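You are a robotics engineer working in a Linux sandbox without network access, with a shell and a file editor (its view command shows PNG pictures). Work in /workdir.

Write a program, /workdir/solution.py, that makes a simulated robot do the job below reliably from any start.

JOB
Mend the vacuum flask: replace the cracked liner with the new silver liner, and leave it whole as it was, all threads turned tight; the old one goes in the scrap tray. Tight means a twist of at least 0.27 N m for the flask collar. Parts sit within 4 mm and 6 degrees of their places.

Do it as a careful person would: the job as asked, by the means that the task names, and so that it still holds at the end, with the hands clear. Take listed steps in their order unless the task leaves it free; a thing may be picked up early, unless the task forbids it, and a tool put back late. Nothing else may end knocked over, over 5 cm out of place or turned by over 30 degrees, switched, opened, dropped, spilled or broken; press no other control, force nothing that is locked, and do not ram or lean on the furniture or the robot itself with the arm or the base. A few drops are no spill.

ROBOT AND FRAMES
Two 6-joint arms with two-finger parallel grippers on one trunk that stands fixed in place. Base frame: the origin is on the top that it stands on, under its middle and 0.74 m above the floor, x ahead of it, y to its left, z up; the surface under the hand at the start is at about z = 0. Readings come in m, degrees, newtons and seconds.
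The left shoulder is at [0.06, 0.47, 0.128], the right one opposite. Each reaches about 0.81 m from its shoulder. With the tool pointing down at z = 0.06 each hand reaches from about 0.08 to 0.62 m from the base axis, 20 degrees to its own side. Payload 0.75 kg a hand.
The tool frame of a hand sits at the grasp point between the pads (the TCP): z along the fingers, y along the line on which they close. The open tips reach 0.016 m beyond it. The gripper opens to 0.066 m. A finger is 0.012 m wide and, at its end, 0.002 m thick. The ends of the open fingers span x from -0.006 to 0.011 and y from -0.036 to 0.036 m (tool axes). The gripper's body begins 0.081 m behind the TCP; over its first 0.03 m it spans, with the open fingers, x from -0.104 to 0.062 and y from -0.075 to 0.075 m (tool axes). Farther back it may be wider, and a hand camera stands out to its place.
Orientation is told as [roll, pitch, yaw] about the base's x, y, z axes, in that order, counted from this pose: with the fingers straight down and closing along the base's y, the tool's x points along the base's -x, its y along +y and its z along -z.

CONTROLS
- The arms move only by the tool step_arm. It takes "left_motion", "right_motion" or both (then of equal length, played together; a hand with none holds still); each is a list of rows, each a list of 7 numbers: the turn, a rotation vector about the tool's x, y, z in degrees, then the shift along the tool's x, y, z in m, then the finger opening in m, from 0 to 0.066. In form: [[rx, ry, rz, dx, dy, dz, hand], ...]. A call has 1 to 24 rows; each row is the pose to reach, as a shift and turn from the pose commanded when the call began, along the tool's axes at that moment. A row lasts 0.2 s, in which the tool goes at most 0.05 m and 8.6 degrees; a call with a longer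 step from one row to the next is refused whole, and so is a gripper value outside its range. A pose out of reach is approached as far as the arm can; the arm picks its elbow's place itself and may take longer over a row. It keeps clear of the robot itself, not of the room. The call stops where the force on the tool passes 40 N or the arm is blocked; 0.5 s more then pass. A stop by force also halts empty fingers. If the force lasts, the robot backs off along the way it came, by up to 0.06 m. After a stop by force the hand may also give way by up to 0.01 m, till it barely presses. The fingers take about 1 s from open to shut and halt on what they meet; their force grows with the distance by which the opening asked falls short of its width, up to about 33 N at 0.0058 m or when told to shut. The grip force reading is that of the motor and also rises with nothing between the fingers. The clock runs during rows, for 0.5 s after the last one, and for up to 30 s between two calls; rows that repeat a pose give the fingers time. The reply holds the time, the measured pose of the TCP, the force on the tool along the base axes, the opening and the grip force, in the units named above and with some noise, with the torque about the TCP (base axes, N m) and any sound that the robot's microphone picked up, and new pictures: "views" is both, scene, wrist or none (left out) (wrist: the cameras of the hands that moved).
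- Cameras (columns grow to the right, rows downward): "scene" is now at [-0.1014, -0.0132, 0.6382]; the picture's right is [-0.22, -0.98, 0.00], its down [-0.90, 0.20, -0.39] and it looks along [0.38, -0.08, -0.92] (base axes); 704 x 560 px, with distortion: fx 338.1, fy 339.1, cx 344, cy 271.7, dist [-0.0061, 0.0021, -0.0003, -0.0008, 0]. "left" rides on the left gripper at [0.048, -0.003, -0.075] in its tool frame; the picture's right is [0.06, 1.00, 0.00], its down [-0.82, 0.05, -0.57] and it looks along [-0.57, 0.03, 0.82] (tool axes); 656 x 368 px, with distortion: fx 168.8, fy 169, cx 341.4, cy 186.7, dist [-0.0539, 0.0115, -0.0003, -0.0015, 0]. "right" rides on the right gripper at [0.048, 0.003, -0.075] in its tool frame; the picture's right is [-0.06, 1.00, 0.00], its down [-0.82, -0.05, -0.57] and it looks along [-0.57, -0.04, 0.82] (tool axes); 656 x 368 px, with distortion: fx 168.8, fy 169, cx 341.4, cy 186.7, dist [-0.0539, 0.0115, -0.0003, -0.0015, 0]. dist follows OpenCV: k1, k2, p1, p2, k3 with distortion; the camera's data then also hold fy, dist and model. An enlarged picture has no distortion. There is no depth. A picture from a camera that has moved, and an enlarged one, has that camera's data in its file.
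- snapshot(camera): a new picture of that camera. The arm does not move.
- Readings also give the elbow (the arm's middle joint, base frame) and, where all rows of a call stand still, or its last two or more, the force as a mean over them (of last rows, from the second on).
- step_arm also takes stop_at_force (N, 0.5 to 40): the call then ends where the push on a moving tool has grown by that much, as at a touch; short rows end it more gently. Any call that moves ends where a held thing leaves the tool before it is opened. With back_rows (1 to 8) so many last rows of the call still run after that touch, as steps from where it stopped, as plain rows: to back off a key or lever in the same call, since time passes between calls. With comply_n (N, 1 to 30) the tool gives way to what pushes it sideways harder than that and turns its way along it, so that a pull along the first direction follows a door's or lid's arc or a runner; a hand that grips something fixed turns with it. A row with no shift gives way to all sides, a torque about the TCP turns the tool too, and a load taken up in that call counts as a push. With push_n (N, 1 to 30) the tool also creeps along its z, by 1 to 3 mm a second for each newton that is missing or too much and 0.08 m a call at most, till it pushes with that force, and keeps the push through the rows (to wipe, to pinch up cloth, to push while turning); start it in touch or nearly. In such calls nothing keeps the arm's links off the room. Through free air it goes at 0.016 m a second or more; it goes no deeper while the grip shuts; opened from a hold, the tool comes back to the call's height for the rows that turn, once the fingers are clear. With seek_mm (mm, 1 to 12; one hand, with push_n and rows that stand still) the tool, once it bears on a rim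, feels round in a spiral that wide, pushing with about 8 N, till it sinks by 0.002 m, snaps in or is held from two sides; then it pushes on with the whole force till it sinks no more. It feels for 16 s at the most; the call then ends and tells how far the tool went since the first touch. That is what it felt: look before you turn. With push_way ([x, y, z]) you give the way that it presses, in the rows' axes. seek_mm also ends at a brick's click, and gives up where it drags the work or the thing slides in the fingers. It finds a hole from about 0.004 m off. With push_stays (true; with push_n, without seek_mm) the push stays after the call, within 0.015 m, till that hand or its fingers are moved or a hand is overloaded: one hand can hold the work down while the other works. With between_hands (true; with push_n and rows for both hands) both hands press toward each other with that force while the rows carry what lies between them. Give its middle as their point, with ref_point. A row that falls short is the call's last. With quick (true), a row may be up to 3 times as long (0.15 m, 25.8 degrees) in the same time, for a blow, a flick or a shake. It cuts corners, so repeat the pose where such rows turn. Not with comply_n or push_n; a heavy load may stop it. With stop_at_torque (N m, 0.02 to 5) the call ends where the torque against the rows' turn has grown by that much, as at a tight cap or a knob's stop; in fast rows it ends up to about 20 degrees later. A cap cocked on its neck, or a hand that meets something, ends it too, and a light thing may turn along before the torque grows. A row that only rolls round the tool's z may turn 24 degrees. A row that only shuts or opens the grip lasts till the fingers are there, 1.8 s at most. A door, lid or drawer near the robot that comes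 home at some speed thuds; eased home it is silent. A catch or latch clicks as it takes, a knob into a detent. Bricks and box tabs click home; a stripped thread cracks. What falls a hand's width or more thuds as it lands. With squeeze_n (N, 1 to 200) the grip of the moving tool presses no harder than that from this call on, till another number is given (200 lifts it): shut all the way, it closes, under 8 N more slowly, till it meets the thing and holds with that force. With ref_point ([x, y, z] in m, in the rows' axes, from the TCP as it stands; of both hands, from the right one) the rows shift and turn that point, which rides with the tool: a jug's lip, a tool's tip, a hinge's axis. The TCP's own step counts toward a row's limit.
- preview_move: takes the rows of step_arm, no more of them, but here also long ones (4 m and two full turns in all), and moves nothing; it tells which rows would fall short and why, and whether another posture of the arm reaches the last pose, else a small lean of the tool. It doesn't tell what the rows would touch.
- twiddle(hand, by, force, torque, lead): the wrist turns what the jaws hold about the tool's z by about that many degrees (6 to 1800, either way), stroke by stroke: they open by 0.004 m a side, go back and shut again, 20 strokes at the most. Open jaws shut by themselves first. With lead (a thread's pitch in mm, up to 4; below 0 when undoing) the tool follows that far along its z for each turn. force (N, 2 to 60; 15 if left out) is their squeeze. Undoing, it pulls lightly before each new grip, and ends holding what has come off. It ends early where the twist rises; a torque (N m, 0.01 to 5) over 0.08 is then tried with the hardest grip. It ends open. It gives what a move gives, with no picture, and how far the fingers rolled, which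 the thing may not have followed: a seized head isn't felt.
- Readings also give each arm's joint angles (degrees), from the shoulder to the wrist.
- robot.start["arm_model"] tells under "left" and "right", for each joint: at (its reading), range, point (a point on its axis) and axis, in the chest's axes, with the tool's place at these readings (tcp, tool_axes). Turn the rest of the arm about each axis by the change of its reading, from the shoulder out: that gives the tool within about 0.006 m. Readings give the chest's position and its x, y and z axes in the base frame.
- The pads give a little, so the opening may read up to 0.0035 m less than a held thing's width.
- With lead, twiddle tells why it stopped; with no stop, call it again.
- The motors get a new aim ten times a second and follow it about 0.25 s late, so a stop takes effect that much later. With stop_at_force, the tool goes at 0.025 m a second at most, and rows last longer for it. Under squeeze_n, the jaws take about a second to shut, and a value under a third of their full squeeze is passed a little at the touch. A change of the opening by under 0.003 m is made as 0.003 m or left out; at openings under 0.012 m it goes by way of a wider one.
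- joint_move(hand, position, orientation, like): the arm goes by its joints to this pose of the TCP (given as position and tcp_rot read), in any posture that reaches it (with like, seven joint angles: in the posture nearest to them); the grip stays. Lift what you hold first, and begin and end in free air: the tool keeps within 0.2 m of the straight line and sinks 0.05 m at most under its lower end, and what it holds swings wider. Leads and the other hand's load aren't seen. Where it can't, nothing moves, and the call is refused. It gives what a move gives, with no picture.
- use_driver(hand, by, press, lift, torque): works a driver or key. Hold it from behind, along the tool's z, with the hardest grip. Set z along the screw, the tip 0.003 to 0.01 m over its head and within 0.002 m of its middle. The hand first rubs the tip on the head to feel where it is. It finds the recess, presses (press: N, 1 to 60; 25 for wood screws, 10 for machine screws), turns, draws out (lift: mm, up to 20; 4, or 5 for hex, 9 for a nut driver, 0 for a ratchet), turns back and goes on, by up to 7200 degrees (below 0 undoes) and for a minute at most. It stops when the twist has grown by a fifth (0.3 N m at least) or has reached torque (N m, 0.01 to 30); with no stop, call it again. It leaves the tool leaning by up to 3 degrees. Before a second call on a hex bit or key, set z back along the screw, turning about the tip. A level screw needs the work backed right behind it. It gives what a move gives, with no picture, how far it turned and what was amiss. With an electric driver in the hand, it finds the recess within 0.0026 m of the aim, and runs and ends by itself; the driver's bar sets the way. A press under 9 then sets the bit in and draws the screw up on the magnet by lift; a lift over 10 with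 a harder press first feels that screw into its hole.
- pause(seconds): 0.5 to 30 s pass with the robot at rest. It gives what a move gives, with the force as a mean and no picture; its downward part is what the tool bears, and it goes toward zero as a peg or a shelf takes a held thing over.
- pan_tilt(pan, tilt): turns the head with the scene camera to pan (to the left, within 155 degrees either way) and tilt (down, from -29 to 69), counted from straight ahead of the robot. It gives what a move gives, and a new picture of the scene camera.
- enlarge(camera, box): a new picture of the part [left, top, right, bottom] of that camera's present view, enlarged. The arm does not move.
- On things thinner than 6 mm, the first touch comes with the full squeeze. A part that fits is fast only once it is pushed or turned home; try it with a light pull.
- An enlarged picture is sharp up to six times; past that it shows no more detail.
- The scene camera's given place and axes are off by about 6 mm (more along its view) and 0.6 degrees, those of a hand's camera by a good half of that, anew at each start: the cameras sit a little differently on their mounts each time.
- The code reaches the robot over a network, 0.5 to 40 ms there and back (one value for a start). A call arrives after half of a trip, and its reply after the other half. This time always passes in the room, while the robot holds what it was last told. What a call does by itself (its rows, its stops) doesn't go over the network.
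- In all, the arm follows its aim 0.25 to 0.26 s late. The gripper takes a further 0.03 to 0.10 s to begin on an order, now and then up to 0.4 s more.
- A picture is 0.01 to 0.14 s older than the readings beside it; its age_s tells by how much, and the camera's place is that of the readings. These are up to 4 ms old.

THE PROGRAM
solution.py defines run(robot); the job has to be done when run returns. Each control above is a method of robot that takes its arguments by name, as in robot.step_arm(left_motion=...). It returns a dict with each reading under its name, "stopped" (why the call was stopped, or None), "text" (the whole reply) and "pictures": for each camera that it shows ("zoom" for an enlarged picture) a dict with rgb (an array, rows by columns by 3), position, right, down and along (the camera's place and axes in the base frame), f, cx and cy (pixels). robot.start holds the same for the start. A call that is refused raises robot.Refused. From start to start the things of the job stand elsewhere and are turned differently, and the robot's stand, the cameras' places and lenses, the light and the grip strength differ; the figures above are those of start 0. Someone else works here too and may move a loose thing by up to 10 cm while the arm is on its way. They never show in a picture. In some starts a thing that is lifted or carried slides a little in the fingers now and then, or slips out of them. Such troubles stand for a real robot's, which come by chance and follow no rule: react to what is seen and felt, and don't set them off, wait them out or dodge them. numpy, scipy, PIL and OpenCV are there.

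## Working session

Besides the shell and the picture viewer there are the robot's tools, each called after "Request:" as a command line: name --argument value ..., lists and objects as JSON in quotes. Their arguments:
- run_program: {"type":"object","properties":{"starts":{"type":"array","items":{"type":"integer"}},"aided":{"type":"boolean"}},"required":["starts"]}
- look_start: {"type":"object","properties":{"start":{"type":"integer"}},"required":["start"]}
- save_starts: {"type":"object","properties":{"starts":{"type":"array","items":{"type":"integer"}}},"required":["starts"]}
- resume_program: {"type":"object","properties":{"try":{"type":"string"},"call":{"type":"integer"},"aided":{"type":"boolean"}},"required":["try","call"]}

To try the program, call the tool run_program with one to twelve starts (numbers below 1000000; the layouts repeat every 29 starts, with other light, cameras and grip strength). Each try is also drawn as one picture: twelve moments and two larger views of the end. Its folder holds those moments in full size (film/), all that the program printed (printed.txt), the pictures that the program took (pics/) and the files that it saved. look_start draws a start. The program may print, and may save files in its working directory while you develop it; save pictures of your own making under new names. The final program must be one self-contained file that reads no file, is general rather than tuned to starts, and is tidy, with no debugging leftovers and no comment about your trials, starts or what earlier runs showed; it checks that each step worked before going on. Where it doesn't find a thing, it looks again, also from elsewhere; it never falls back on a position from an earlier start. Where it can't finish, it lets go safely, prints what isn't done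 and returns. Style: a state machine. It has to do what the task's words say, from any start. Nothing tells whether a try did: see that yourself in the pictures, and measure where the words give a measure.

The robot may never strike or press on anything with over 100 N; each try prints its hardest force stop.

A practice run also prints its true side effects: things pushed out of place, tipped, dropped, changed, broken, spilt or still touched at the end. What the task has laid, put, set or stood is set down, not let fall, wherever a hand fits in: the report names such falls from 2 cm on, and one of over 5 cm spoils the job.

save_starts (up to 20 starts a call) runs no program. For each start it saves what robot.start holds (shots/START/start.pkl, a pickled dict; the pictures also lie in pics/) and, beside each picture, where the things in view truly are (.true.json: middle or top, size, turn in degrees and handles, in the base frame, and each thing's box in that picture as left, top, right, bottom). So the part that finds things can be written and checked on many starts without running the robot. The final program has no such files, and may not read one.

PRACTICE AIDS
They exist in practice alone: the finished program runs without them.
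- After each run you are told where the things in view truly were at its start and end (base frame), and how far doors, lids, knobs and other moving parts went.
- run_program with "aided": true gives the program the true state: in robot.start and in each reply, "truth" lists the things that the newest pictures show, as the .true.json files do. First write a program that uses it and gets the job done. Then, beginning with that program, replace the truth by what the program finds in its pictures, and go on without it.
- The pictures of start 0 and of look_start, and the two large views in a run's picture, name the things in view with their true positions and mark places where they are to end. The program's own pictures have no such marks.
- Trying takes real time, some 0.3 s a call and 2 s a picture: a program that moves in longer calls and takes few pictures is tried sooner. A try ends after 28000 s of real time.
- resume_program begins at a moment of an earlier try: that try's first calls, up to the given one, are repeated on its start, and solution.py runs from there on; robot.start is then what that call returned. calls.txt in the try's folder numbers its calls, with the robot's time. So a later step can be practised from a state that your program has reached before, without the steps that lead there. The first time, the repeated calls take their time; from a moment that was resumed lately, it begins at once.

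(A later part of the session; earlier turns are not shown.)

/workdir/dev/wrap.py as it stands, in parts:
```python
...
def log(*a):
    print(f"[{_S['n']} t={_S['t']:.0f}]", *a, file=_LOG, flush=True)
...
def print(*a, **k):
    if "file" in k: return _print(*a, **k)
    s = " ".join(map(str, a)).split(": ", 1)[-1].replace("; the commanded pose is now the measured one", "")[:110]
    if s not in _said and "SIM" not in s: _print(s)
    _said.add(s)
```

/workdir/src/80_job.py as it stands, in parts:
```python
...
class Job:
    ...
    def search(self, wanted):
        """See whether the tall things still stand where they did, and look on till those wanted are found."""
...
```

```bash
cd /workdir && cat src/00_head.py src/50_survey.py src/25_fingers.py src/40_linkage.py
```

```text
"""Mend a vacuum flask: swap its cracked liner for the new one and build it up again.

One arm (the worker, on the side away from the scrap tray) handles the parts from above;
the other (the steadier) holds the casing by its handle.  The arms' readings are only
roughly true, so every grasp and every fit is aimed by matching the outlines of the round
parts in the pictures.  Lengths are in metres and angles in degrees.
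"""
from collections import Counter, namedtuple
from contextlib import suppress
from copy import copy
from enum import Enum
from functools import lru_cache, partial

import cv2
import numpy as np
from scipy import ndimage
from scipy.optimize import least_squares
from scipy.spatial.transform import Rotation



# --------------------------------------------------------------------------------------
# Finding things in a wide picture of the bench
# --------------------------------------------------------------------------------------

BENCH_CHROMA = np.array([-0.19, -0.19])


def rectangle(size, spacing):
    """Points along the sides of a level rectangle, with their outward ways."""
    points, outward = [], []
    for k, way in enumerate(heading(a) for a in (0, 90, 180, 270)):
        depth, length = size[k % 2], size[1 - k % 2]
        for along in np.linspace(-0.42, 0.42, max(int(length / spacing), 3)) * length:
            points.append(way * depth / 2 + np.cross(UP, way) * along)
            outward.append(way)
    return np.array(points), np.array(outward)


def placed(points, places):
    """Points of a thing's own frame at each of the places (x, y, yaw)."""
    return points @ about(2, places[:, 2]).transpose(0, 2, 1) + (places * [1, 1, 0])[:, None]


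def bench_lattice(room, spacing, margin):
    """Evenly spread spots that lie at least margin inside the bench's edge."""
    spots = lattice(*[np.arange(-0.66, 0.67, spacing)] * 2, [0.0])
    return spots[room.from_bench_edge(spots) > margin]


def colour_cast(view, spots):
    """How far a view shows the bench, looked for at these spots, off its usual tint."""
    pixels = view.project(spots)
    casts = chroma(view.sample(pixels[view.shows(pixels) & (view.depth(spots) > 0.02)])) - BENCH_CHROMA
    casts = casts[np.linalg.norm(casts, axis=-1) < 0.17]
    return np.median(casts, 0) if len(casts) else np.zeros(2)


def solid_corners(solid):
    ring = np.array([heading(a) for a in range(0, 360, 30)]) * solid.radius
    return (lattice(*[(-1, 1)] * 3)[:, None] * solid.half + ring).reshape(-1, 3) @ solid.axes.T + solid.middle


class Survey:
    """Reads one wide view, leaving the arms out of it; zoom(points) gives an enlarged view of these points."""

    def __init__(self, view, zoom, room, arms):
        self.view, self.zoom, self.room = view, zoom, room
        for arm in arms:
            centres, radii = arm.link.balls(arm.posture, arm.gap, arm.load)
            for centre, radius in zip(centres[0], radii):
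                if view.depth(centre) > 0.1 and centre[2] > 0.2:
                    view.hide(centre + unit(lattice(*[(-1, -0.4, 0.4, 1)] * 3)) * (radius + 0.012))
        view.cast = colour_cast(view, bench_lattice(room, 0.02, 0.0) if room.bench
                                else lattice(np.linspace(0.0, 0.26, 20), np.linspace(-0.36, 0.36, 50), [0.0]))
        self.tints = chroma(view.blurred(1.0)) - view.cast - BENCH_CHROMA
        self.bench = self.tinted((0, 0), 0.075)

    def tinted(self, offset, width):
        """How near each pixel's tint is to the bench's plus an offset."""
        return np.exp(-(np.linalg.norm(self.tints - offset, axis=-1) / width) ** 4).astype(np.float32)

    def contrast(self, image, inner, outer):
        """For each row of point pairs, how much stronger an image is at the inner than at the outer points."""
        inner, outer = self.view.project(inner), self.view.project(outer)
        seen = self.view.shows(inner) & self.view.shows(outer)
        return np.sum((sample(image, inner) - sample(image, outer)) * seen, -1) / (0.5 * seen.sum(-1) + 0.5 * seen.shape[-1])

    def find_bench(self):
        points, outward = rectangle(BENCH_SIZE, 0.02)
        green = self.tinted((0, 0), 0.13)

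        def score(places, level):
            gap = max(0.016 / 2 ** level, 0.005)
            inner, outer = (self.view.project(placed(points + outward * gap * s, places)) for s in (-1, 1))
            step = np.log(self.view.sample(inner) + 10) - np.log(self.view.sample(outer) + 10)
            change = np.maximum(step.mean(-1), 3 * step.std(-1))
            return np.mean(sample(green, inner) * np.minimum(change / 0.2, 1) * self.view.shows(inner) * self.view.shows(outer), -1)

        place, quality = climb(score, np.zeros(3), [0.02, 0.02, 3], (16, 8, 3), 4)
        return Patch(at_height(place, 0), place[2]) if quality > 0.2 else None

    def find_walls(self, bench):
        """A wall stands along each side of the bench beyond which the wall's paint shows."""
        paint = (self.tints[..., 0] < 0.03).astype(np.float32)
        points, outward = rectangle(BENCH_SIZE + 0.12, 0.02)
        walls = []
        for side in range(4):
            way = heading(bench.yaw + 90 * side)
            row = points[outward @ heading(90 * side) > 0.5] @ turn(UP * bench.yaw).T + bench.middle
            pixels = self.view.project(row)
            seen = self.view.shows(pixels) & (sample(self.view.blurred(1.0), pixels).min(-1) < 120)
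            foot = bench.middle + way * (BENCH_SIZE[side % 2] / 2 + 0.02)
            beyond_robot = np.dot(foot, way) > 0.25 and np.max(np.array([SHOULDER, SHOULDER * [1, -1, 1]]) @ way) < foot @ way
            if beyond_robot and (seen.sum() < 4 or sample(paint, pixels[seen]).mean() > 0.6):
                walls.append(Solid.box(foot + way * 0.5 - UP, bench.yaw + 90 * side, 1.0, 4.0, 3.0))
        return walls

    def on_bench(self, name, score, steps, turns, floor):
        """The place on the bench with the best score, if that passes floor."""
        room = self.room

        def kept_on(places, level):
            spots = places * [1, 1, 0]
            return score(places, level) * (room.from_bench_edge(spots) > 0) * (room.distance(spots + UP * 0.01, [name, *room.loose]) > 0.03)

        reach = np.abs(turn(UP * room.bench.yaw)[:2, :2]) @ BENCH_SIZE / 2
        place, quality = climb(kept_on, room.bench.middle * [1, 1, 0], steps, (*(reach / steps[:2]).astype(int), turns), 5)
        return Patch(at_height(place, 0), place[2]) if quality > floor else None

    def find_leaflet(self):
        """The leaflet, by the middle of its lower edge."""
        paper = self.tinted((0.2, 0.12), 0.16) * (self.view.blurred(1.0).mean(-1) > 70)
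        paper = cv2.morphologyEx(paper.astype(np.float32), cv2.MORPH_CLOSE, np.ones((9, 9), np.uint8))
        rise = np.array([0, LEAFLET_SLANT, LEAFLET_HEIGHT])
        points, outward = (p @ np.array([[1, 0, 0], unit(rise), [0, 0, 0]]) for p in rectangle((LEAFLET_WIDTH, norm(rise)), 0.035))

        def score(places, level):
            gap = max(0.03 / 2 ** level, 0.006)
            return self.contrast(paper, *(placed(points + rise / 2 + outward * gap * s, places) for s in (-1, 1)))

        return self.on_bench("leaflet", score, np.array([0.03, 0.03, 12]), 15, 0.35)

    def find_tray(self):
        grey = self.tinted((0.17, 0.21), 0.14)
        points, outward = rectangle(TRAY_SIZE, 0.022)

        def score(places, level):
            gap = max(0.018 / 2 ** level, 0.007)
            rim, ways = placed(points, places), placed(outward, places * [0, 0, 1])
            rim[..., 2] = TRAY_RIM * (np.sum((self.view.origin - rim) * ways, -1) < 0)
            return self.contrast(grey, rim - ways * gap, rim + ways * gap)

        return self.on_bench("tray", score, np.array([0.015, 0.015, 10]), 9, 0.35)

    def find_holder(self):
        brown = self.tinted((0.42, -0.15), 0.2)
        ring = np.array([heading(a) for a in range(0, 360, 20)])

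        def score(places, level):
            return self.contrast(brown, placed(ring * 0.032 + UP * 0.025, places), placed(ring * 0.085, places))

        return self.on_bench("holder", score, np.array([0.012, 0.012, 0]), 0, 0.5)

    def scan(self, shape, attitudes, without, count):
        """The likeliest poses, best first, of a round thing resting on the bench in one of these attitudes."""
        room, tile = self.room, 0.1
        step, blur = (0.004, 1.6) if len(attitudes) < 3 else (0.007, 2.4)
        shifts = lattice(*[np.arange(-tile / 2, tile / 2, step)] * 2, [0.0])
        found = []
        for middle in bench_lattice(room, tile, -tile / 2):
            free = shifts[(room.from_bench_edge(middle + shifts) > 0)
                          & (room.distance(middle + shifts + UP * 0.02, without) > 0.5 * shape.radius)]
            for attitude in attitudes if len(free) else ():
                line = outline_in(self.view, shape, Pose(middle + attitude.foot, attitude.axis), spacing=shape.radius / 5,
                                  whole=True)
                points = line.points + free[:, None]
                core = self.view.project(middle + free[:, None] + attitude.at(np.linspace(0.2, 1, 6)[:, None] * shape.top))
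                scores = (agreement(self.view, line, self.view.project(points), blur)
                          * np.minimum(1.3 - sample(self.bench, core).mean(-1), 1))
                found.append((scores.max(), Pose(middle + free[np.argmax(scores)] + attitude.foot, attitude.axis)))
        poses = []
        for score, pose in sorted(found, key=lambda entry: -entry[0]):
            if score > 0.1 and len(poses) < count and all(
                    norm(pose.at(shape.top / 2) - other.at(shape.top / 2)) > 0.04 or pose.axis @ other.axis < 0.5
                    for other in poses):
                poses.append(pose)
        return poses

    def guesses(self, shape, known, kinds, without):
        """Poses that are worth a closer look: the known one, then the likeliest in each kind of attitude."""
        if known is not None:
            yield known
        for attitudes in kinds:
            yield from self.scan(shape, attitudes, without, 3)

    def closer_look(self, shape, guess, blockers=()):
        """Fit a thing that rests on the bench in an enlarged view; gives the view, the fit, and its pose on the bench."""
        view = self.zoom(envelope(shape, guess, 0.05))
        view.cast = self.view.cast
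        fit = fit_shape(view, shape, guess, 0.015, 1.0 + 5.0 * norm(guess.axis[:2]), 0.01, blockers)
        return view, fit, levelled(view, fit.pose, guess, shape.top / 2)

    def is_bare(self, spots, radius):
        """Whether bare bench shows all round each of these spots."""
        disc = lattice(*[np.linspace(-radius, radius, 9)] * 2, [0.0])
        pixels = self.view.project(spots[:, None] + disc[np.linalg.norm(disc, axis=1) <= radius * 1.01])
        return np.mean((sample(self.tinted((0, 0), 0.12), pixels) > 0.3) & self.view.shows(pixels), -1) > 0.93


def levelled(view, pose, like, height):
    """A fitted pose given the slope and level of another, so that its point at this height still shows where it did."""
    axis = heading(bearing(pose.axis)) * norm(like.axis[:2]) + UP * like.axis[2]
    return Pose(view.on_level(view.project(pose.at(height)), like.at(height)[2]) - axis * height, axis)


def renewed(known, seen):
    """A patch as it is seen now, unless that lies too far from where it was."""
    return seen if seen and (known is None or norm(seen.middle - known.middle) < 0.15) else known


def resting(shape, axis):
    """The attitude of a round thing that rests over the origin with its axis pointing this way."""
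    return Pose(UP * shape.underhang(axis) - axis * [1, 1, 0] * shape.top / 2, axis)


def lying(part, toward):
    """The attitude of a part that lies on its side, with its top toward this bearing."""
    return resting(part.shape, unit(heading(toward) - UP * np.tan(np.radians(COLLAR_TAPER if part is COLLAR else 0.0))))


def attitudes_of(part):
    """The kinds of attitude in which a part can rest: standing, upside down and lying."""
    kinds = [[resting(part.shape, UP)], [resting(part.shape, -UP)], [lying(part, a) for a in range(0, 360, 15)]]
    return kinds[:1 if part is SEAL else 3]


def find_handle(view, pose, blockers):
    """The bearing at which the flask's handle shows best as a pale ridge, and how clearly it does."""
    bearings = np.arange(0, 360, 1.0)
    bar = np.array([(0.052, 0.111), (0.062, 0.111), (0.072, 0.109), (0.081, 0.101), (0.084, 0.09), (0.084, 0.075),
                    (0.084, 0.06), (0.081, 0.045), (0.07, 0.036), (0.058, 0.035)])
    points = heading(bearings)[:, None] * bar[:, :1] + pose.at(bar[:, 1:])
    aside = unit(np.cross(np.gradient(points, axis=1), view.origin - points)) * HANDLE_RADIUS
    blur = max(0.0012 * view.f[0] / view.depth(pose.at(0.08)), 0.7)
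    left, *inner, right = (view.sample(view.project(points + aside * s), blur) for s in (-1.7, -0.5, 0.5, 1.7))
    ridge = np.log((np.minimum(*inner).min(-1) + 10) / (np.maximum(left.min(-1), right.min(-1)) + 10))
    seen = view.shows(view.project(points))
    for shape, place in blockers:
        frame = swing(UP, place.axis)
        seen &= ~shape.hides((points.reshape(-1, 3) - place.foot) @ frame, (view.origin - place.foot) @ frame).reshape(seen.shape)
    scores = np.mean(np.clip(ridge / 0.3, -0.2, 1) * view.likeness(sum(inner) / 2, "cream") * seen, -1)
    scores = ndimage.gaussian_filter1d(scores, 1.5, mode="wrap")
    return float(bearings[np.argmax(scores)]), float(scores.max())


# Outline of a fingertip as the hand camera sees it: tool axes, y counted from the pad's face.
FINGERTIP = np.array([[11.7, 4.6, 4.0], [8.4, 1.4, 16.0], [8.4, 0.0, 16.0], [-1.5, 0.0, 16.0], [-3.4, 0.0, 4.0]]) / 1000


def hide_fingers(view, position, axes, gap):
    section = np.array([[10.5, -1.0, 17.5], [-3.5, -1.0, 17.5], [10.5, 3.5, 17.5], [25.0, 18.0, -35.0],
                        [20.0, -1.0, -35.0], [-12.0, -1.0, -35.0], [-12.0, 18.0, -35.0]]) / 1000
    for side in (1, -1):
        view.hide((section + [0, gap / 2, 0]) * [1, side, 1] @ axes.T + position)


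def find_camera_offset(view, gap):
    """From a view in tool axes: where the camera sits off its stated place, and how clearly that shows."""
    corners = np.array([(FINGERTIP + [0, gap / 2, 0]) * [1, side, 1] for side in (1, -1)])
    shares = np.linspace(0.15, 0.85, 7)[:, None]
    starts, ends = corners[:, :-1, None], corners[:, 1:, None]
    points = (starts + (ends - starts) * shares).reshape(-1, 3)
    along = unit(view.project(ends) - view.project(starts))
    outward = along[..., ::-1] * [-1, 1] * np.array([1, -1])[:, None, None, None]
    outward = np.repeat(outward.reshape(-1, 2), len(shares), 0)

    def score(offsets, level):
        width = max(5.0 / 2 ** level, 1.2)
        pixels = view.project(points - offsets[:, None])
        inner, outer = (view.sample(pixels + outward * width * s, width * 0.7)[..., 1] for s in (-1, 1))
        return np.mean(np.clip((outer - inner) / (outer + inner + 10), -0.1, 0.2), -1)

    return climb(score, np.zeros(3), [0.001, 0.001, 0.002], (9, 8, 6), 5)




# --------------------------------------------------------------------------------------
# The arms' linkage and what it can run into
# --------------------------------------------------------------------------------------

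SHOULDER = np.array([0.06, 0.47, 0.128])
UPPER_ARM, FOREARM, HAND = 0.306, 0.300, 0.200
ELBOW_SET = 11.22
TIP = 0.016

# A posture is (waist, lift, bend, roll, pitch, spin).  These limits lie a little inside the real ones,
# and they keep the wrist bent, since a straight wrist cannot be steered by tool poses.
LOWEST = np.array([-170.0, -88.0, 16.0, -170.0, 8.0, -170.0])
HIGHEST = np.array([170.0, 78.0, 162.0, 170.0, 122.0, 170.0])


class Linkage:
    """Forward and inverse kinematics of an arm whose joints truly stand at their readings plus offsets."""

    def __init__(self, side):
        self.mirror = -1.0 if side == "left" else 1.0
        self.shoulder = SHOULDER * [1, -self.mirror, 1]
        self.offsets = np.zeros(6)

    def posture_of(self, readings):
        m = self.mirror
        return np.delete(readings, 2) * [m, 1, 1, m, 1, m] + [0, ELBOW_SET, -ELBOW_SET, 0, 0, 0]

    def chain(self, postures):
        """Elbow, wrist, grasp point and tool axes of one posture or of many."""
        waist, lift, bend, roll, pitch, spin = np.moveaxis(postures + self.offsets, -1, 0)
        forearm = about(2, waist) @ about(1, lift + bend)
        elbow = self.shoulder + UPPER_ARM * (about(2, waist) @ about(1, lift))[..., 2]
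        wrist = elbow + FOREARM * forearm[..., 2]
        axes = forearm @ about(2, roll) @ about(1, pitch) @ about(2, spin)
        return elbow, wrist, wrist + HAND * axes[..., 2], axes

    def solve(self, position, axes, slack=0.0):
        """The postures, within slack of the limits, that give these tool poses; NaN where there is none."""
        way = position - HAND * axes[..., 2] - self.shoulder
        cosine = np.clip((np.sum(way ** 2, -1) - UPPER_ARM ** 2 - FOREARM ** 2) / (2 * UPPER_ARM * FOREARM), -1, 1)
        waist, bend = bearing(way), np.degrees(np.arccos(cosine))
        lift = np.degrees(np.arctan2(np.hypot(way[..., 0], way[..., 1]), way[..., 2])
                          - np.arctan2(FOREARM * np.sqrt(1 - cosine ** 2), UPPER_ARM + FOREARM * cosine))
        wrist = about(1, -lift - bend) @ about(2, -waist) @ axes
        roll, pitch = bearing(wrist[..., 2]), np.degrees(np.arccos(np.clip(wrist[..., 2, 2], -1, 1)))
        spin = bearing((about(1, -pitch) @ about(2, -roll) @ wrist)[..., 0])
        found = wrap(np.stack([waist, lift, bend, roll, pitch, spin], -1) - self.offsets)
        return np.where(np.all((found >= LOWEST - slack) & (found <= HIGHEST + slack), -1, keepdims=True), found, np.nan)

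    def balls(self, postures, gap=OPEN, load=None):
        """Centres and radii of balls that fill the arm and what it holds (given in tool axes)."""
        postures = np.atleast_2d(postures)
        elbow, wrist, position, axes = self.chain(postures)
        finger = FINGER + [0, gap / 2, 0, 0]
        hand = np.concatenate([GRIPPER, finger, finger * [1, -1, 1, 1]] + ([] if load is None else [load]))
        bar = UPPER_ARM * (about(2, postures[:, 0]) @ about(1, postures[:, 1] - ELBOW_SET))[..., 2]
        links = [self.shoulder + bar * share for share in (0.5, 0.65, 0.8, 0.96)]
        links += [elbow + (wrist - elbow) * share for share in np.linspace(0, 1, 7)]
        centres = np.concatenate([np.stack(links, 1), position[:, None] + hand[:, :3] @ axes.transpose(0, 2, 1)], 1)
        return centres, np.concatenate([LINK_RADII, hand[:, 3]])


LINK_RADII = np.array([16, 16, 16, 28, 38, 30, 24, 24, 32, 36, 36]) / 1000
# Balls as rows of x, y, z (tool axes) and radius; a finger's y counts from the face of its pad.
GRIPPER = np.array([(0, 0, -165, 38), (0, 0, -125, 38), (-45, 0, -115, 26), (-82, 0, -104, 24), (48, 0, -88, 22),
                    *[(x, y, -100, 21) for x in (-14, 14) for y in (-56, -28, 0, 28, 56)]]) / 1000
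FINGER = np.array([(3, 2, 11, 5), (3, 4, -3, 8), (3, 7, -22, 12), (3, 10, -44, 16), (3, 12, -68, 20)]) / 1000


class Solid(namedtuple("Solid", "middle axes half radius")):
    """An obstacle: a box with these half sizes whose upright edges are rounded out by radius."""

    @classmethod
    def box(cls, foot, yaw, length, width, height):
        return cls(foot + UP * height / 2, turn(UP * yaw), np.array([length, width, height]) / 2, 0.0)

    @classmethod
    def post(cls, pose, radius, height):
        return cls(pose.at(height / 2), swing(UP, pose.axis), np.array([0, 0, height / 2]), radius)

    def distance(self, points):
        d = np.abs((points - self.middle) @ self.axes) - self.half
        flat = (np.hypot(np.maximum(d[..., 0], 0), np.maximum(d[..., 1], 0))
                + np.minimum(np.maximum(d[..., 0], d[..., 1]), 0) - self.radius)
        return np.hypot(np.maximum(flat, 0), np.maximum(d[..., 2], 0)) + np.minimum(np.maximum(flat, d[..., 2]), 0)
```

```bash
cd /workdir && cat src/20_vision.py
```

```text
# --------------------------------------------------------------------------------------
# Pictures and the outlines of round parts
# --------------------------------------------------------------------------------------

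# Ranges of log(red / green) and of log(blue / green), and the least brightness.
COLOURS = {
    "red": ((0.42, 4.0), (-0.38, 0.40), 22),
    "cream": ((-0.12, 0.20), (-0.36, 0.0), 50),
    "cork": ((0.12, 0.42), (-0.65, -0.25), 28),
    "orange": ((0.42, 1.0), (-0.90, -0.30), 28),
    "tarnish": ((-0.08, 0.55), (-0.60, -0.12), 20),
}


def chroma(rgb):
    logs = np.log(rgb + 4.0)
    return np.stack([logs[..., 0] - logs[..., 1], logs[..., 2] - logs[..., 1]], -1)


class View:
    """A picture together with the camera that took it."""

    def __init__(self, picture):
        self.rgb = np.asarray(picture["rgb"], np.float32)
        self.height, self.width = self.rgb.shape[:2]
        self.origin = np.asarray(picture["position"], float)
        u, _, vt = np.linalg.svd(np.array([picture[k] for k in ("right", "down", "along")], float))
        self.axes = u @ vt
        self.f = np.array([picture["f"], picture.get("fy", picture["f"])], float)
        self.centre = np.array([picture["cx"], picture["cy"]], float)
        self.dist = np.asarray(picture.get("dist", np.zeros(5)), float)
        self.cast = np.zeros(2)
        self.grain = 1.3
        self.hidden = np.zeros((self.height, self.width), np.float32)
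        self._made = {}

    def carried_to(self, position, axes):
        """The same picture with its camera's place counted from the frame that has this pose."""
        view = copy(self)
        view.origin, view.axes = position + axes @ self.origin, self.axes @ axes.T
        return view

    def seen_from(self, position, axes):
        """The same picture with its camera's place given in the frame that has this pose."""
        return self.carried_to(-position @ axes, axes.T)

    def depth(self, points):
        return (np.asarray(points) - self.origin) @ self.axes[2]

    def project(self, points):
        c = (np.asarray(points) - self.origin) @ self.axes.T
        z = np.maximum(c[..., 2], 1e-3)
        x, y = c[..., 0] / z, c[..., 1] / z
        k1, k2, p1, p2, k3 = self.dist
        r2 = np.minimum(x * x + y * y, 9.0)
        radial = 1 + r2 * (k1 + r2 * (k2 + r2 * k3))
        xd = x * radial + 2 * p1 * x * y + p2 * (r2 + 2 * x * x)
        yd = y * radial + p1 * (r2 + 2 * y * y) + 2 * p2 * x * y
        return np.stack([xd, yd], -1) * self.f + self.centre

    def rays(self, pixels):
        pixels = np.asarray(pixels, float)
        flat = ((pixels - self.centre) / self.f).reshape(-1, 1, 2)
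        flat = cv2.undistortPoints(flat, np.eye(3), self.dist).reshape(pixels.shape)
        return unit(np.concatenate([flat, np.ones(flat.shape[:-1] + (1,))], -1) @ self.axes)

    def on_level(self, pixels, z):
        """Where the pixels' rays meet the level plane at height z."""
        rays = self.rays(pixels)
        return self.origin + rays * ((z - self.origin[2]) / np.minimum(rays[..., 2:], -1e-3))

    def shows(self, pixels, margin=0.0):
        u, v = pixels[..., 0], pixels[..., 1]
        inside = (u >= margin) & (v >= margin) & (u <= self.width - 1 - margin) & (v <= self.height - 1 - margin)
        return inside & (sample(self.hidden, pixels) < 0.5)

    def hide(self, points):
        """Leave out the part of the picture that a convex body with these corners covers."""
        pixels = np.clip(self.project(points), -5000, 5000).astype(np.int32)
        cv2.fillConvexPoly(self.hidden, cv2.convexHull(pixels), 1.0)

    def _once(self, key, make):
        if key not in self._made:
            self._made[key] = make()
        return self._made[key]

    def blurred(self, sigma):
        sigma = round(float(sigma), 1)
        return self._once(sigma, lambda: cv2.GaussianBlur(self.rgb, (0, 0), sigma))

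    def sample(self, pixels, sigma=1.0):
        return sample(self.blurred(sigma), pixels)

    def colour_map(self, colour):
        return self._once(("colour", colour), lambda: self.likeness(self.blurred(1.0), colour).astype(np.float32))

    def edge_map(self, sigma):
        """Thin edges as (cos, sin) of twice their direction, spread sigma pixels wide; faint ones count too."""
        def thin_edges():
            rgb = self.blurred(self.grain)
            layers = np.dstack([np.log(rgb.mean(-1) + 10), 0.8 * chroma(rgb + 6)])
            down, right = np.gradient(layers, axis=(0, 1))
            doubled = np.sum((right + 1j * down) ** 2, -1)
            slope = np.sqrt(np.abs(doubled)).astype(np.float32)
            way = np.dstack([np.cos(np.angle(doubled) / 2), np.sin(np.angle(doubled) / 2)])
            here = np.dstack(np.meshgrid(np.arange(self.width), np.arange(self.height)))
            crest = (slope >= sample(slope, here + way)) & (slope > sample(slope, here - way)) & (self.hidden == 0)
            doubled *= crest / (slope ** 2 + (2.5 * np.median(slope) + 0.002) ** 2)
            return np.dstack([doubled.real, doubled.imag]).astype(np.float32)

        return self._once(("edges", sigma), lambda: 2.5 * sigma * cv2.GaussianBlur(
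            self._once("edges", thin_edges), (0, 0), sigma))

    def likeness(self, rgb, colour):
        """How well colours match a named one, from 0 to 1; the black gripper matches none."""
        if colour is None:
            return np.ones(rgb.shape[:-1])
        reds, blues, least = COLOURS[colour]
        c = chroma(rgb) - self.cast
        miss = np.hypot(c[..., 0] - np.clip(c[..., 0], *reds), c[..., 1] - np.clip(c[..., 1], *blues))
        return np.clip((rgb.max(-1) / least - 0.7) / 0.5, 0, 1) * np.exp(-(miss / 0.08) ** 2)


def sample(image, pixels):
    """Bilinear look-up of an array of pixel positions of any shape."""
    flat = np.asarray(pixels, np.float32).reshape(-1, 2)
    padded = np.resize(flat, (len(flat) // 1024 + 1, 1024, 2))
    values = cv2.remap(image, padded, None, cv2.INTER_LINEAR, borderMode=cv2.BORDER_REPLICATE)
    return values.reshape((-1,) + image.shape[2:])[:len(flat)].reshape(np.shape(pixels)[:-1] + image.shape[2:])


class Shape:
    """A solid of revolution.

    Each piece is (colour, section), the section being a polygon of (radius, height) corners
    that runs anticlockwise.  A corner with a third number is an edge seen in pictures; the
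    number is its weight where both of its faces show.  The sides of walls follow from the view.
    """
    CELL = 0.0004

    def __init__(self, *pieces):
        self.pieces = pieces
        self.corners = np.array([c[:2] for _, section in pieces for c in section])
        self.radius, self.top = self.corners.max(0)
        self.bottom = self.corners[:, 1].min()
        grid = np.zeros((int((self.top - self.bottom) / self.CELL) + 5, int(self.radius / self.CELL) + 5), np.uint8)
        for _, section in pieces:
            polygon = (np.array([c[:2] for c in section]) - [0, self.bottom]) / self.CELL + [0, 2]
            cv2.fillPoly(grid, [np.round(polygon * 16).astype(np.int32)], 1, shift=4)
        self.solid = cv2.erode(grid, np.ones((3, 3), np.uint8)) > 0

    def raised(self, height):
        return Shape(*[(colour, [(c[0], c[1] + height, *c[2:]) for c in section]) for colour, section in self.pieces])

    def underhang(self, axis):
        """How far the solid reaches below its foot when its axis points this way."""
        return float(np.max(self.corners @ [norm(axis[:2]), -axis[2]]))

    def hides(self, points, eye):
        """Whether the solid lies between the points and the eye (all in its own frame)."""
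        way = unit(eye - points)
        steps = np.concatenate([np.arange(0.001, 0.02, 0.0007), np.arange(0.02, 0.3, 0.0015)])
        trail = points[:, None] + way[:, None] * steps[:, None]
        col = np.round(np.hypot(trail[..., 0], trail[..., 1]) / self.CELL).astype(int)
        row = np.round((trail[..., 2] - self.bottom) / self.CELL).astype(int) + 2
        rows, cols = self.solid.shape
        return self.solid[np.clip(row, 0, rows - 1), np.minimum(col, cols - 1)].any(1)

    def outline(self, eye, spacing):
        """Visible edge points with their tangents, outward ways, weights and colours."""
        found = []
        for colour, section in self.pieces:
            for i, corner in enumerate(section):
                before, here, after = (np.array(section[(i + k) % len(section)][:2]) for k in (-1, 0, 1))
                if len(corner) > 2:
                    found.append((*self._rim(before, here, after, eye, spacing, corner[2]), colour))
                if after[1] - here[1] > 0.002 and min(here[0], after[0]) > 0:
                    found.append((*self._sides(here, after, eye, spacing), colour))
        points, tangents, outward, weights = (np.concatenate([f[k] for f in found]) for k in range(4))
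        colours = np.concatenate([[f[4]] * len(f[0]) for f in found])
        weights *= np.linalg.norm(np.cross(tangents, unit(eye - points)), axis=-1)
        keep = weights > 0
        keep[keep] = ~self.hides(points[keep] + outward[keep] * 0.0004, eye)
        return points[keep], tangents[keep], outward[keep], weights[keep], colours[keep]

    @staticmethod
    def _rim(before, here, after, eye, spacing, crease):
        a = np.linspace(0, 2 * np.pi, max(16, int(2 * np.pi * here[0] / spacing)), endpoint=False)
        radial = np.stack([np.cos(a), np.sin(a), 0 * a], -1)
        points = radial * here[0] + UP * here[1]
        normals = [radial * d[1] - UP * d[0] for d in (unit(here - before), unit(after - here))]
        facing = [np.sum(n * (eye - points), -1) > 0 for n in normals]
        weights = np.where(facing[0] & facing[1], crease, 1.0) * (facing[0] | facing[1])
        return points, np.cross(UP, radial), unit(normals[0] + normals[1]), weights

    @staticmethod
    def _sides(low, high, eye, spacing):
        slope = unit(high - low)
        cosine = (low[0] + (eye[2] - low[1]) * slope[0] / slope[1]) / max(np.hypot(eye[0], eye[1]), 1e-6)
        count = max(1, int(norm(high - low) / spacing)) if abs(cosine) < 0.98 else 0
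        a = np.arctan2(eye[1], eye[0]) + np.repeat([-1, 1], count) * np.arccos(np.clip(cosine, -1, 1))
        radial = np.stack([np.cos(a), np.sin(a), 0 * a], -1)
        along = low + (high - low) * (np.tile(np.arange(count), 2)[:, None] + 0.5) / max(count, 1)
        return (radial * along[:, :1] + UP * along[:, 1:], radial * slope[0] + UP * slope[1],
                radial * slope[1] - UP * slope[0], np.ones(len(a)))


def envelope(shape, pose, margin):
    """Points round a shape, margin away from it."""
    ring = heading(np.arange(0, 360, 45)) @ swing(UP, pose.axis).T * (shape.radius + margin)
    return np.concatenate([ring + pose.at(shape.bottom - margin / 2), ring + pose.at(shape.top + margin / 2)])


Outline = namedtuple("Outline", "points pixels normals weights colours")
Fit = namedtuple("Fit", "pose support score")
SEEN, GLIMPSED = 0.5, 0.33
BLURS = (14.0, 10.0, 7.0, 5.0, 3.5, 2.4, 1.6)


def outline_in(view, shape, pose, blockers=(), spacing=0.002, whole=False):
    """A shape's outline in a view, less what other shapes hide and, unless whole, what is out of sight."""
    frame = swing(UP, pose.axis)
    points, tangents, outward, weights, colours = shape.outline((view.origin - pose.foot) @ frame, spacing)
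    points, tangents, outward = points @ frame.T + pose.foot, tangents @ frame.T, outward @ frame.T
    pixels = view.project(points)
    along = unit(view.project(points + tangents * 1e-4) - pixels)
    normals = along[:, ::-1] * [1, -1]
    normals *= np.where(np.sum(normals * (view.project(points + outward * 1e-4) - pixels), -1) < 0, -1, 1)[:, None]
    keep = (whole | view.shows(pixels, 4)) & (view.depth(points) > 0.02)
    for other, place in blockers:
        frame = swing(UP, place.axis)
        keep &= ~other.hides((points - outward * 0.001 - place.foot) @ frame, (view.origin - place.foot) @ frame)
    return Outline(points[keep], pixels[keep], normals[keep], weights[keep], colours[keep])


def edge_strength(view, inner, outer, colours):
    """How much a step from the inner to the outer colour looks like a part's edge."""
    step = np.log(inner + 10.0) - np.log(outer + 10.0)
    grey = step.mean(-1)
    contrast = np.sqrt(grey ** 2 + 2.0 * np.sum((step - grey[..., None]) ** 2, -1))
    strength = contrast / (contrast + 0.2)
    for colour in set(colours):
        rows = colours == colour
        strength[rows] *= view.likeness(inner[rows], colour)
    return strength


def agreement(view, line, pixels, sigma):
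    """How well an outline, moved to these pixels (one set or many), lies on edges of its own colour."""
    nx, ny = line.normals.T
    along = np.sum(sample(view.edge_map(sigma), pixels) * np.stack([nx * nx - ny * ny, 2 * nx * ny], -1), -1)
    along = np.clip(along, -0.3, 1.0) * view.shows(pixels)
    for colour in set(line.colours) - {None}:
        rows = line.colours == colour
        along[..., rows] *= sample(view.colour_map(colour), pixels[..., rows, :] - line.normals[rows] * (sigma + 2))
    return along @ line.weights / line.weights.sum()


def outline_slopes(view, line, pivot, frame):
    """Pixels that each outline point moves outward per metre along the frame's axes and per radian about its x, y."""
    moves = [np.broadcast_to(d, line.points.shape) for d in frame.T]
    moves += [np.cross(d, line.points - pivot) for d in frame.T[:2]]
    return np.stack([np.sum((view.project(line.points + m * 1e-4) - line.pixels) * line.normals, -1) / 1e-4
                     for m in moves], -1)


def moved(pose, pivot, frame, change):
    rotation = turn(np.degrees(frame[:, :2] @ change[3:]))
    return Pose(pivot + rotation @ (pose.foot - pivot) + frame @ change[:3], rotation @ pose.axis)


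def peaks_of(scores, count):
    """Flat indices of the highest local maxima of an array."""
    tops = np.flatnonzero(scores == ndimage.maximum_filter(scores, 3, mode="nearest"))
    return tops[np.argsort(-scores.flat[tops])[:count]]


def likely_poses(view, shape, guess, reach, rise, blockers):
    """The best matches among shifts of the guess, and the blur in pixels at which they were judged."""
    line = outline_in(view, shape, guess, blockers, spacing=shape.radius / 7)
    if len(line.points) < 8:
        return [], 0
    middle = line.points.mean(0)
    depth = view.depth(middle)
    sigma = min(BLURS, key=lambda blur: abs(np.log(blur * depth / view.f[0] / max(reach / 20, 0.0008))))
    step = 1.3 * sigma * depth / view.f[0]
    sideways, deep = (np.arange(-np.round(span / size), np.round(span / size) + 1) * size
                      for span, size in ((reach, step), (rise, 0.7 * step * depth / shape.radius)))
    shifts = np.stack(np.meshgrid(sideways, sideways, deep), -1)
    shifts = shifts @ swing(UP, unit(view.origin - middle)).T
    scores = np.array([agreement(view, line, view.project(line.points + row[..., None, :]), sigma) for row in shifts])
    return [Pose(guess.foot + shifts.reshape(-1, 3)[i], guess.axis) for i in peaks_of(scores, 10)], sigma


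def home_in(view, shape, pose, guess, leeway, sigma, blockers):
    """Improve a pose by random trials against ever sharper edges; gives it with its score."""
    frame, dice, score = swing(UP, guess.axis), np.random.default_rng(0), 0.0
    for blur in [b for b in BLURS if b <= sigma * 1.5]:
        line = outline_in(view, shape, pose, blockers, spacing=shape.radius / 10)
        if len(line.points) < 12:
            return 0.0, pose
        pivot = line.points.mean(0)
        slopes = outline_slopes(view, line, pivot, frame) / blur
        root = np.linalg.cholesky(np.linalg.inv(slopes.T @ slopes / len(slopes) + np.diag(4 / leeway ** 2)))
        strayed, change = straying(pose, guess, pivot, frame), np.zeros(5)
        for size in (1.0, 0.7, 0.4):
            trials = change + size * np.vstack([np.zeros(5), dice.normal(size=(90, 5))]) @ root.T
            points = (line.points + (trials[:, :3] @ frame.T)[:, None]
                      + np.cross((trials[:, 3:] @ frame.T[:2])[:, None], line.points - pivot))
            scores = (agreement(view, line, view.project(points), blur)
                      - 0.01 * np.sum(((strayed + trials) / leeway) ** 2, -1))
            change, score = trials[np.argmax(scores)], scores.max()
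        pose = moved(pose, pivot, frame, change)
    return score, pose


def straying(pose, guess, pivot, frame):
    height = np.dot(pivot - pose.foot, pose.axis)
    return np.concatenate([(pose.at(height) - guess.at(height)) @ frame, np.cross(guess.axis, pose.axis) @ frame[:, :2]])


def find_edges(view, line, span, blur):
    """For each outline point, the offset along its normal to the best edge, and its strength."""
    offsets = np.arange(-np.ceil(span) - 1, np.ceil(span) + 1.25, 0.5)
    along = line.normals[:, ::-1] * [1, -1]

    def strip(shift):
        pixels = line.pixels[:, None] + line.normals[:, None] * (offsets + shift)[:, None]
        return sum(view.sample(pixels + along[:, None] * s * blur, blur * 0.7) for s in (-1.5, 0, 1.5)) / 3

    slope = np.linalg.norm(strip(-0.75) - strip(0.75), axis=-1)
    peaks = (slope[:, 1:-1] >= slope[:, :-2]) & (slope[:, 1:-1] > slope[:, 2:])
    strength = edge_strength(view, strip(-2.2 * blur), strip(2.2 * blur), line.colours)[:, 1:-1]
    strength *= peaks * slope[:, 1:-1] / np.maximum(ndimage.maximum_filter1d(slope, int(8 * blur) | 1)[:, 1:-1], 1e-6)
    best = np.argmax(strength * np.exp(-0.5 * (offsets[1:-1] / span) ** 2), 1)
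    rows = np.arange(len(best))
    left, mid, right = (slope[rows, best + k] for k in range(3))
    nudge = np.clip(0.5 * (left - right) / np.minimum(left - 2 * mid + right, -1e-6), -0.5, 0.5)
    return offsets[best + 1] + 0.5 * nudge, strength[rows, best]


def fit_shape(view, shape, guess, reach=0.01, lean=3.0, rise=0.01, blockers=()):
    """Fit a shape's pose to a picture.

    The guess may be off by reach sideways, by about lean degrees in tilt and by about rise
    along its axis.  support tells which share of the outline found an edge.
    """
    leeway = np.array([reach, reach, rise, np.radians(lean), np.radians(lean)])
    starts, sigma = likely_poses(view, shape, guess, np.hypot(reach, rise), 1.5 * rise, blockers)
    frame = swing(UP, guess.axis)

    def best_of(poses, blur):
        return max((home_in(view, shape, start, guess, leeway, blur, blockers) for start in poses),
                   key=lambda found: found[0], default=(0.0, guess))

    score, pose = best_of(starts, sigma)
    tilts = [np.radians(lean) * heading(a)[:2] for a in range(0, 360, 60)] + [np.zeros(2)]
    score, pose = best_of([moved(pose, pose.at(shape.top), frame, np.r_[0, 0, 0, t]) for t in tilts], min(sigma, 3.5))
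    for window in (0.0015, 0.001, 0.0007, 0.0007):
        line = outline_in(view, shape, pose, blockers, spacing=min(0.002, shape.radius / 14))
        if score <= 0 or len(line.points) < 12:
            return Fit(guess, 0.0, 0.0)
        pivot = line.points.mean(0)
        scale = view.f[0] / view.depth(pivot)
        span = max(window * scale, 1.5)
        offsets, strength = find_edges(view, line, span, max(1.0, 0.00022 * scale))
        slopes = outline_slopes(view, line, pivot, frame)
        prior, change = np.diag(1 / leeway ** 2), np.zeros(5)
        for limit in (1.5, 1.0, 0.7, 0.5):
            near = np.maximum(1 - ((offsets - slopes @ change) / max(limit * span, 1.5)) ** 2, 0) ** 2
            weights = line.weights * strength * near / max(0.0006 * scale, 1.0) ** 2
            change = np.linalg.solve(slopes.T @ (slopes * weights[:, None]) + prior,
                                     slopes.T @ (weights * offsets) - prior @ straying(pose, guess, pivot, frame))
        pose = moved(pose, pivot, frame, change)
    return Fit(pose, float(np.sum(line.weights * (strength > 0.25) * (near > 0.2)) / line.weights.sum()), float(score))


def best_fit(fits):
    return max(fits, key=lambda fit: fit.score)
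```

```bash
cd /workdir && cat > dev/t13.py <<'EOF'
import re,glob,numpy as np
rows=[]
for f in sorted(glob.glob('runs/0[5-6][0-9]_start*/log.txt')):
    if int(f[5:8])<53: continue
    buf=[]
    for l in open(f):
        m=re.search(r'fit#(\d+) (\S+) top=\[(.*?)\] d=\[(.*?)\] ax=\[(.*?)\] sup=(\S+) sc=(\S+)',l)
        if m: buf.append((m[1],m[2],np.array(m[3].split(),float),np.array(m[5].split(),float),float(m[6]),float(m[7]))); continue
        m=re.search(r'> find_part (\S+) (True|False)',l)
        if m:
            ok=m[2]=='True'
            for i,b in enumerate(buf):
                acc=ok and i==len(buf)-1
                if (not acc and b[4]>0.5) or (acc and b[4]<0.66): print(f[5:-8],m[1],'ACC' if acc else 'rej',i,b[0],b[2],b[3],b[4],b[5], '-> final', buf[-1][2] if ok else None)
            buf=[]
        elif '>' in l or '==' in l: buf=[]
EOF
python3 dev/t13.py | grep -v "ACC 0" | cut -c1-170; python3 dev/t13.py | grep -c "ACC 0"
```

```text
054_start46 cork rej 4 929 [ 130.6 -329.4   25.8] [40.1 40.9] 0.56 0.44 -> final None
057_start72 cork ACC 4 101 [274.6 238.9   6.9] [-47.1 -29.9] 0.62 0.56 -> final [274.6 238.9   6.9]
062_start99 collar rej 2 77 [-203.7  223.7   64.9] [-0.3 -0.3] 0.62 0.61 -> final None
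062_start99 collar rej 1 88 [-204.9  223.5   65.4] [-0.1 -0.3] 0.69 0.72 -> final None
8
```

```bash
cd /workdir && cat > dev/t14.py <<'EOF'
import re,glob,numpy as np,collections
acc=collections.defaultdict(list); rej=collections.defaultdict(list)
for f in sorted(glob.glob('runs/0[5-6][0-9]_start*/log.txt')):
    if int(f[5:8])<53: continue
    buf=[]
    for l in open(f):
        m=re.search(r'fit#(\d+) (\S+) top=\[(.*?)\] d=\[(.*?)\] ax=\[(.*?)\] sup=(\S+) sc=(\S+)',l)
        if m: buf.append((float(m[6]),float(m[7]),np.hypot(*np.array(m[5].split(),float))>20)); continue
        m=re.search(r'> find_part (\S+) (True|False)',l)
        if m:
            for i,b in enumerate(buf):
                (acc if m[2]=='True' and i==len(buf)-1 else rej)[m[1],bool(b[2])].append(b[:2])
            buf=[]
        elif '>' in l or '==' in l: buf=[]
for k in sorted(set(acc)|set(rej)):
    a,r=np.array(acc[k]).reshape(-1,2),np.array(rej[k]).reshape(-1,2)
    print(k,'acc',len(a),np.sort(a[:,0])[:4],np.sort(a[:,1])[:4],'rej',len(r),np.sort(r[:,0])[-4:],np.sort(r[:,1])[-4:])
EOF
python3 dev/t14.py
cat > dev/unused.py <<'EOF'
import ast,re,glob
src=''.join(open(f).read() for f in sorted(glob.glob('/workdir/src/*.py')))
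tree=ast.parse(src)
names=set()
for n in ast.walk(tree):
    if isinstance(n,(ast.FunctionDef,ast.ClassDef)): names.add(n.name)
    if isinstance(n,ast.Name) and isinstance(n.ctx,ast.Store): names.add(n.id)
    if isinstance(n,ast.Attribute) and isinstance(n.ctx,ast.Store): names.add(n.attr)
    if isinstance(n,ast.alias): names.add(n.asname or n.name)
loads=set()
for n in ast.walk(tree):
    if isinstance(n,ast.Name) and isinstance(n.ctx,ast.Load): loads.add(n.id)
    if isinstance(n,ast.Attribute) and isinstance(n.ctx,ast.Load): loads.add(n.attr)
print('never loaded:',sorted(names-loads))
for fn in ast.walk(tree):
    if isinstance(fn,ast.FunctionDef):
        st={n.id for n in ast.walk(fn) if isinstance(n,ast.Name) and isinstance(n.ctx,ast.Store)}|{a.arg for a in fn.args.args}
        ld={n.id for n in ast.walk(fn) if isinstance(n,ast.Name) and isinstance(n.ctx,ast.Load)}
        u=st-ld-{'_','self'}
        if u: print(fn.name,u)
print('long lines',[(i+1,len(l)) for i,l in enumerate(src.split('\n')) if len(l)>120].__len__(), max(map(len,src.split('\n'))))
EOF
python3 dev/unused.py; cat dev/build.sh
```

```text
('collar', False) acc 71 [0.64 0.7  0.71 0.74] [0.6  0.71 0.75 0.76] rej 24 [0.44 0.44 0.62 0.69] [0.32 0.4  0.61 0.72]
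('collar', True) acc 0 [] [] rej 9 [0.25 0.26 0.29 0.34] [0.28 0.35 0.35 0.36]
('cork', False) acc 113 [0.88 0.88 0.89 0.9 ] [0.85 0.85 0.86 0.86] rej 1033 [0.37 0.42 0.42 0.43] [0.38 0.45 0.46 0.47]
('cork', True) acc 36 [0.59 0.6  0.6  0.62] [0.55 0.56 0.56 0.56] rej 595 [0.46 0.46 0.47 0.56] [0.42 0.44 0.44 0.44]
('cup', False) acc 187 [0.75 0.76 0.78 0.8 ] [0.73 0.74 0.79 0.8 ] rej 2 [0.   0.05] [0.   0.02]
('seal', False) acc 25 [0.78 0.81 0.82 0.83] [0.84 0.85 0.85 0.87] rej 25 [0.25 0.26 0.39 0.42] [0.26 0.26 0.33 0.42]
never loaded: ['_', 'bring_flask', 'check', 'fasten', 'give_up', 'inspect', 'make_handy', 'put_on', 'recover', 'steady', 'survey', 'take_off']
score {'level'}
long lines 31 140
#!/bin/bash
# build.sh final | build.sh dev [extra files...]
cd /workdir
if [ "$1" = final ]; then cat src/*.py > solution.py; else shift; cat src/*.py dev/wrap.py "$@" > solution.py; fi
python3 -m py_compile solution.py && (python3 -m pyflakes solution.py 2>/dev/null | head -20); wc -l solution.py
```

```bash
cd /workdir && sed -i 's/> find_part (\\S+) (True/> find_part (.+?) (True/' dev/t14.py dev/t13.py && python3 dev/t14.py | grep liner; python3 dev/t13.py | grep liner | grep -v "ACC 0" | cut -c1-170 | head -40
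```

```text
('cracked liner', False) acc 546 [0.55 0.55 0.55 0.55] [0.47 0.47 0.48 0.48] rej 168 [0.52 0.53 0.55 0.56] [0.47 0.48 0.49 0.49]
('new liner', False) acc 637 [0.69 0.71 0.72 0.72] [0.55 0.55 0.55 0.56] rej 41 [0.33 0.34 0.34 0.36] [0.31 0.31 0.32 0.32]
('new liner', True) acc 18 [0.68 0.69 0.69 0.7 ] [0.65 0.66 0.7  0.7 ] rej 2 [0.38 0.4 ] [0.43 0.44]
057_start76 cracked liner rej 0 162 [246.8 272.6 174.9] [-0.3 -0.4] 0.52 0.48 -> final None
057_start76 cracked liner rej 2 164 [246.8 272.6 174.8] [-0.3 -0.4] 0.56 0.49 -> final None
062_start103 cracked liner rej 0 101 [236.9 214.4 170.3] [-0.3 -0.7] 0.53 0.47 -> final None
062_start103 cracked liner rej 1 102 [237.  214.5 170.1] [-0.3 -0.6] 0.55 0.49 -> final None
```

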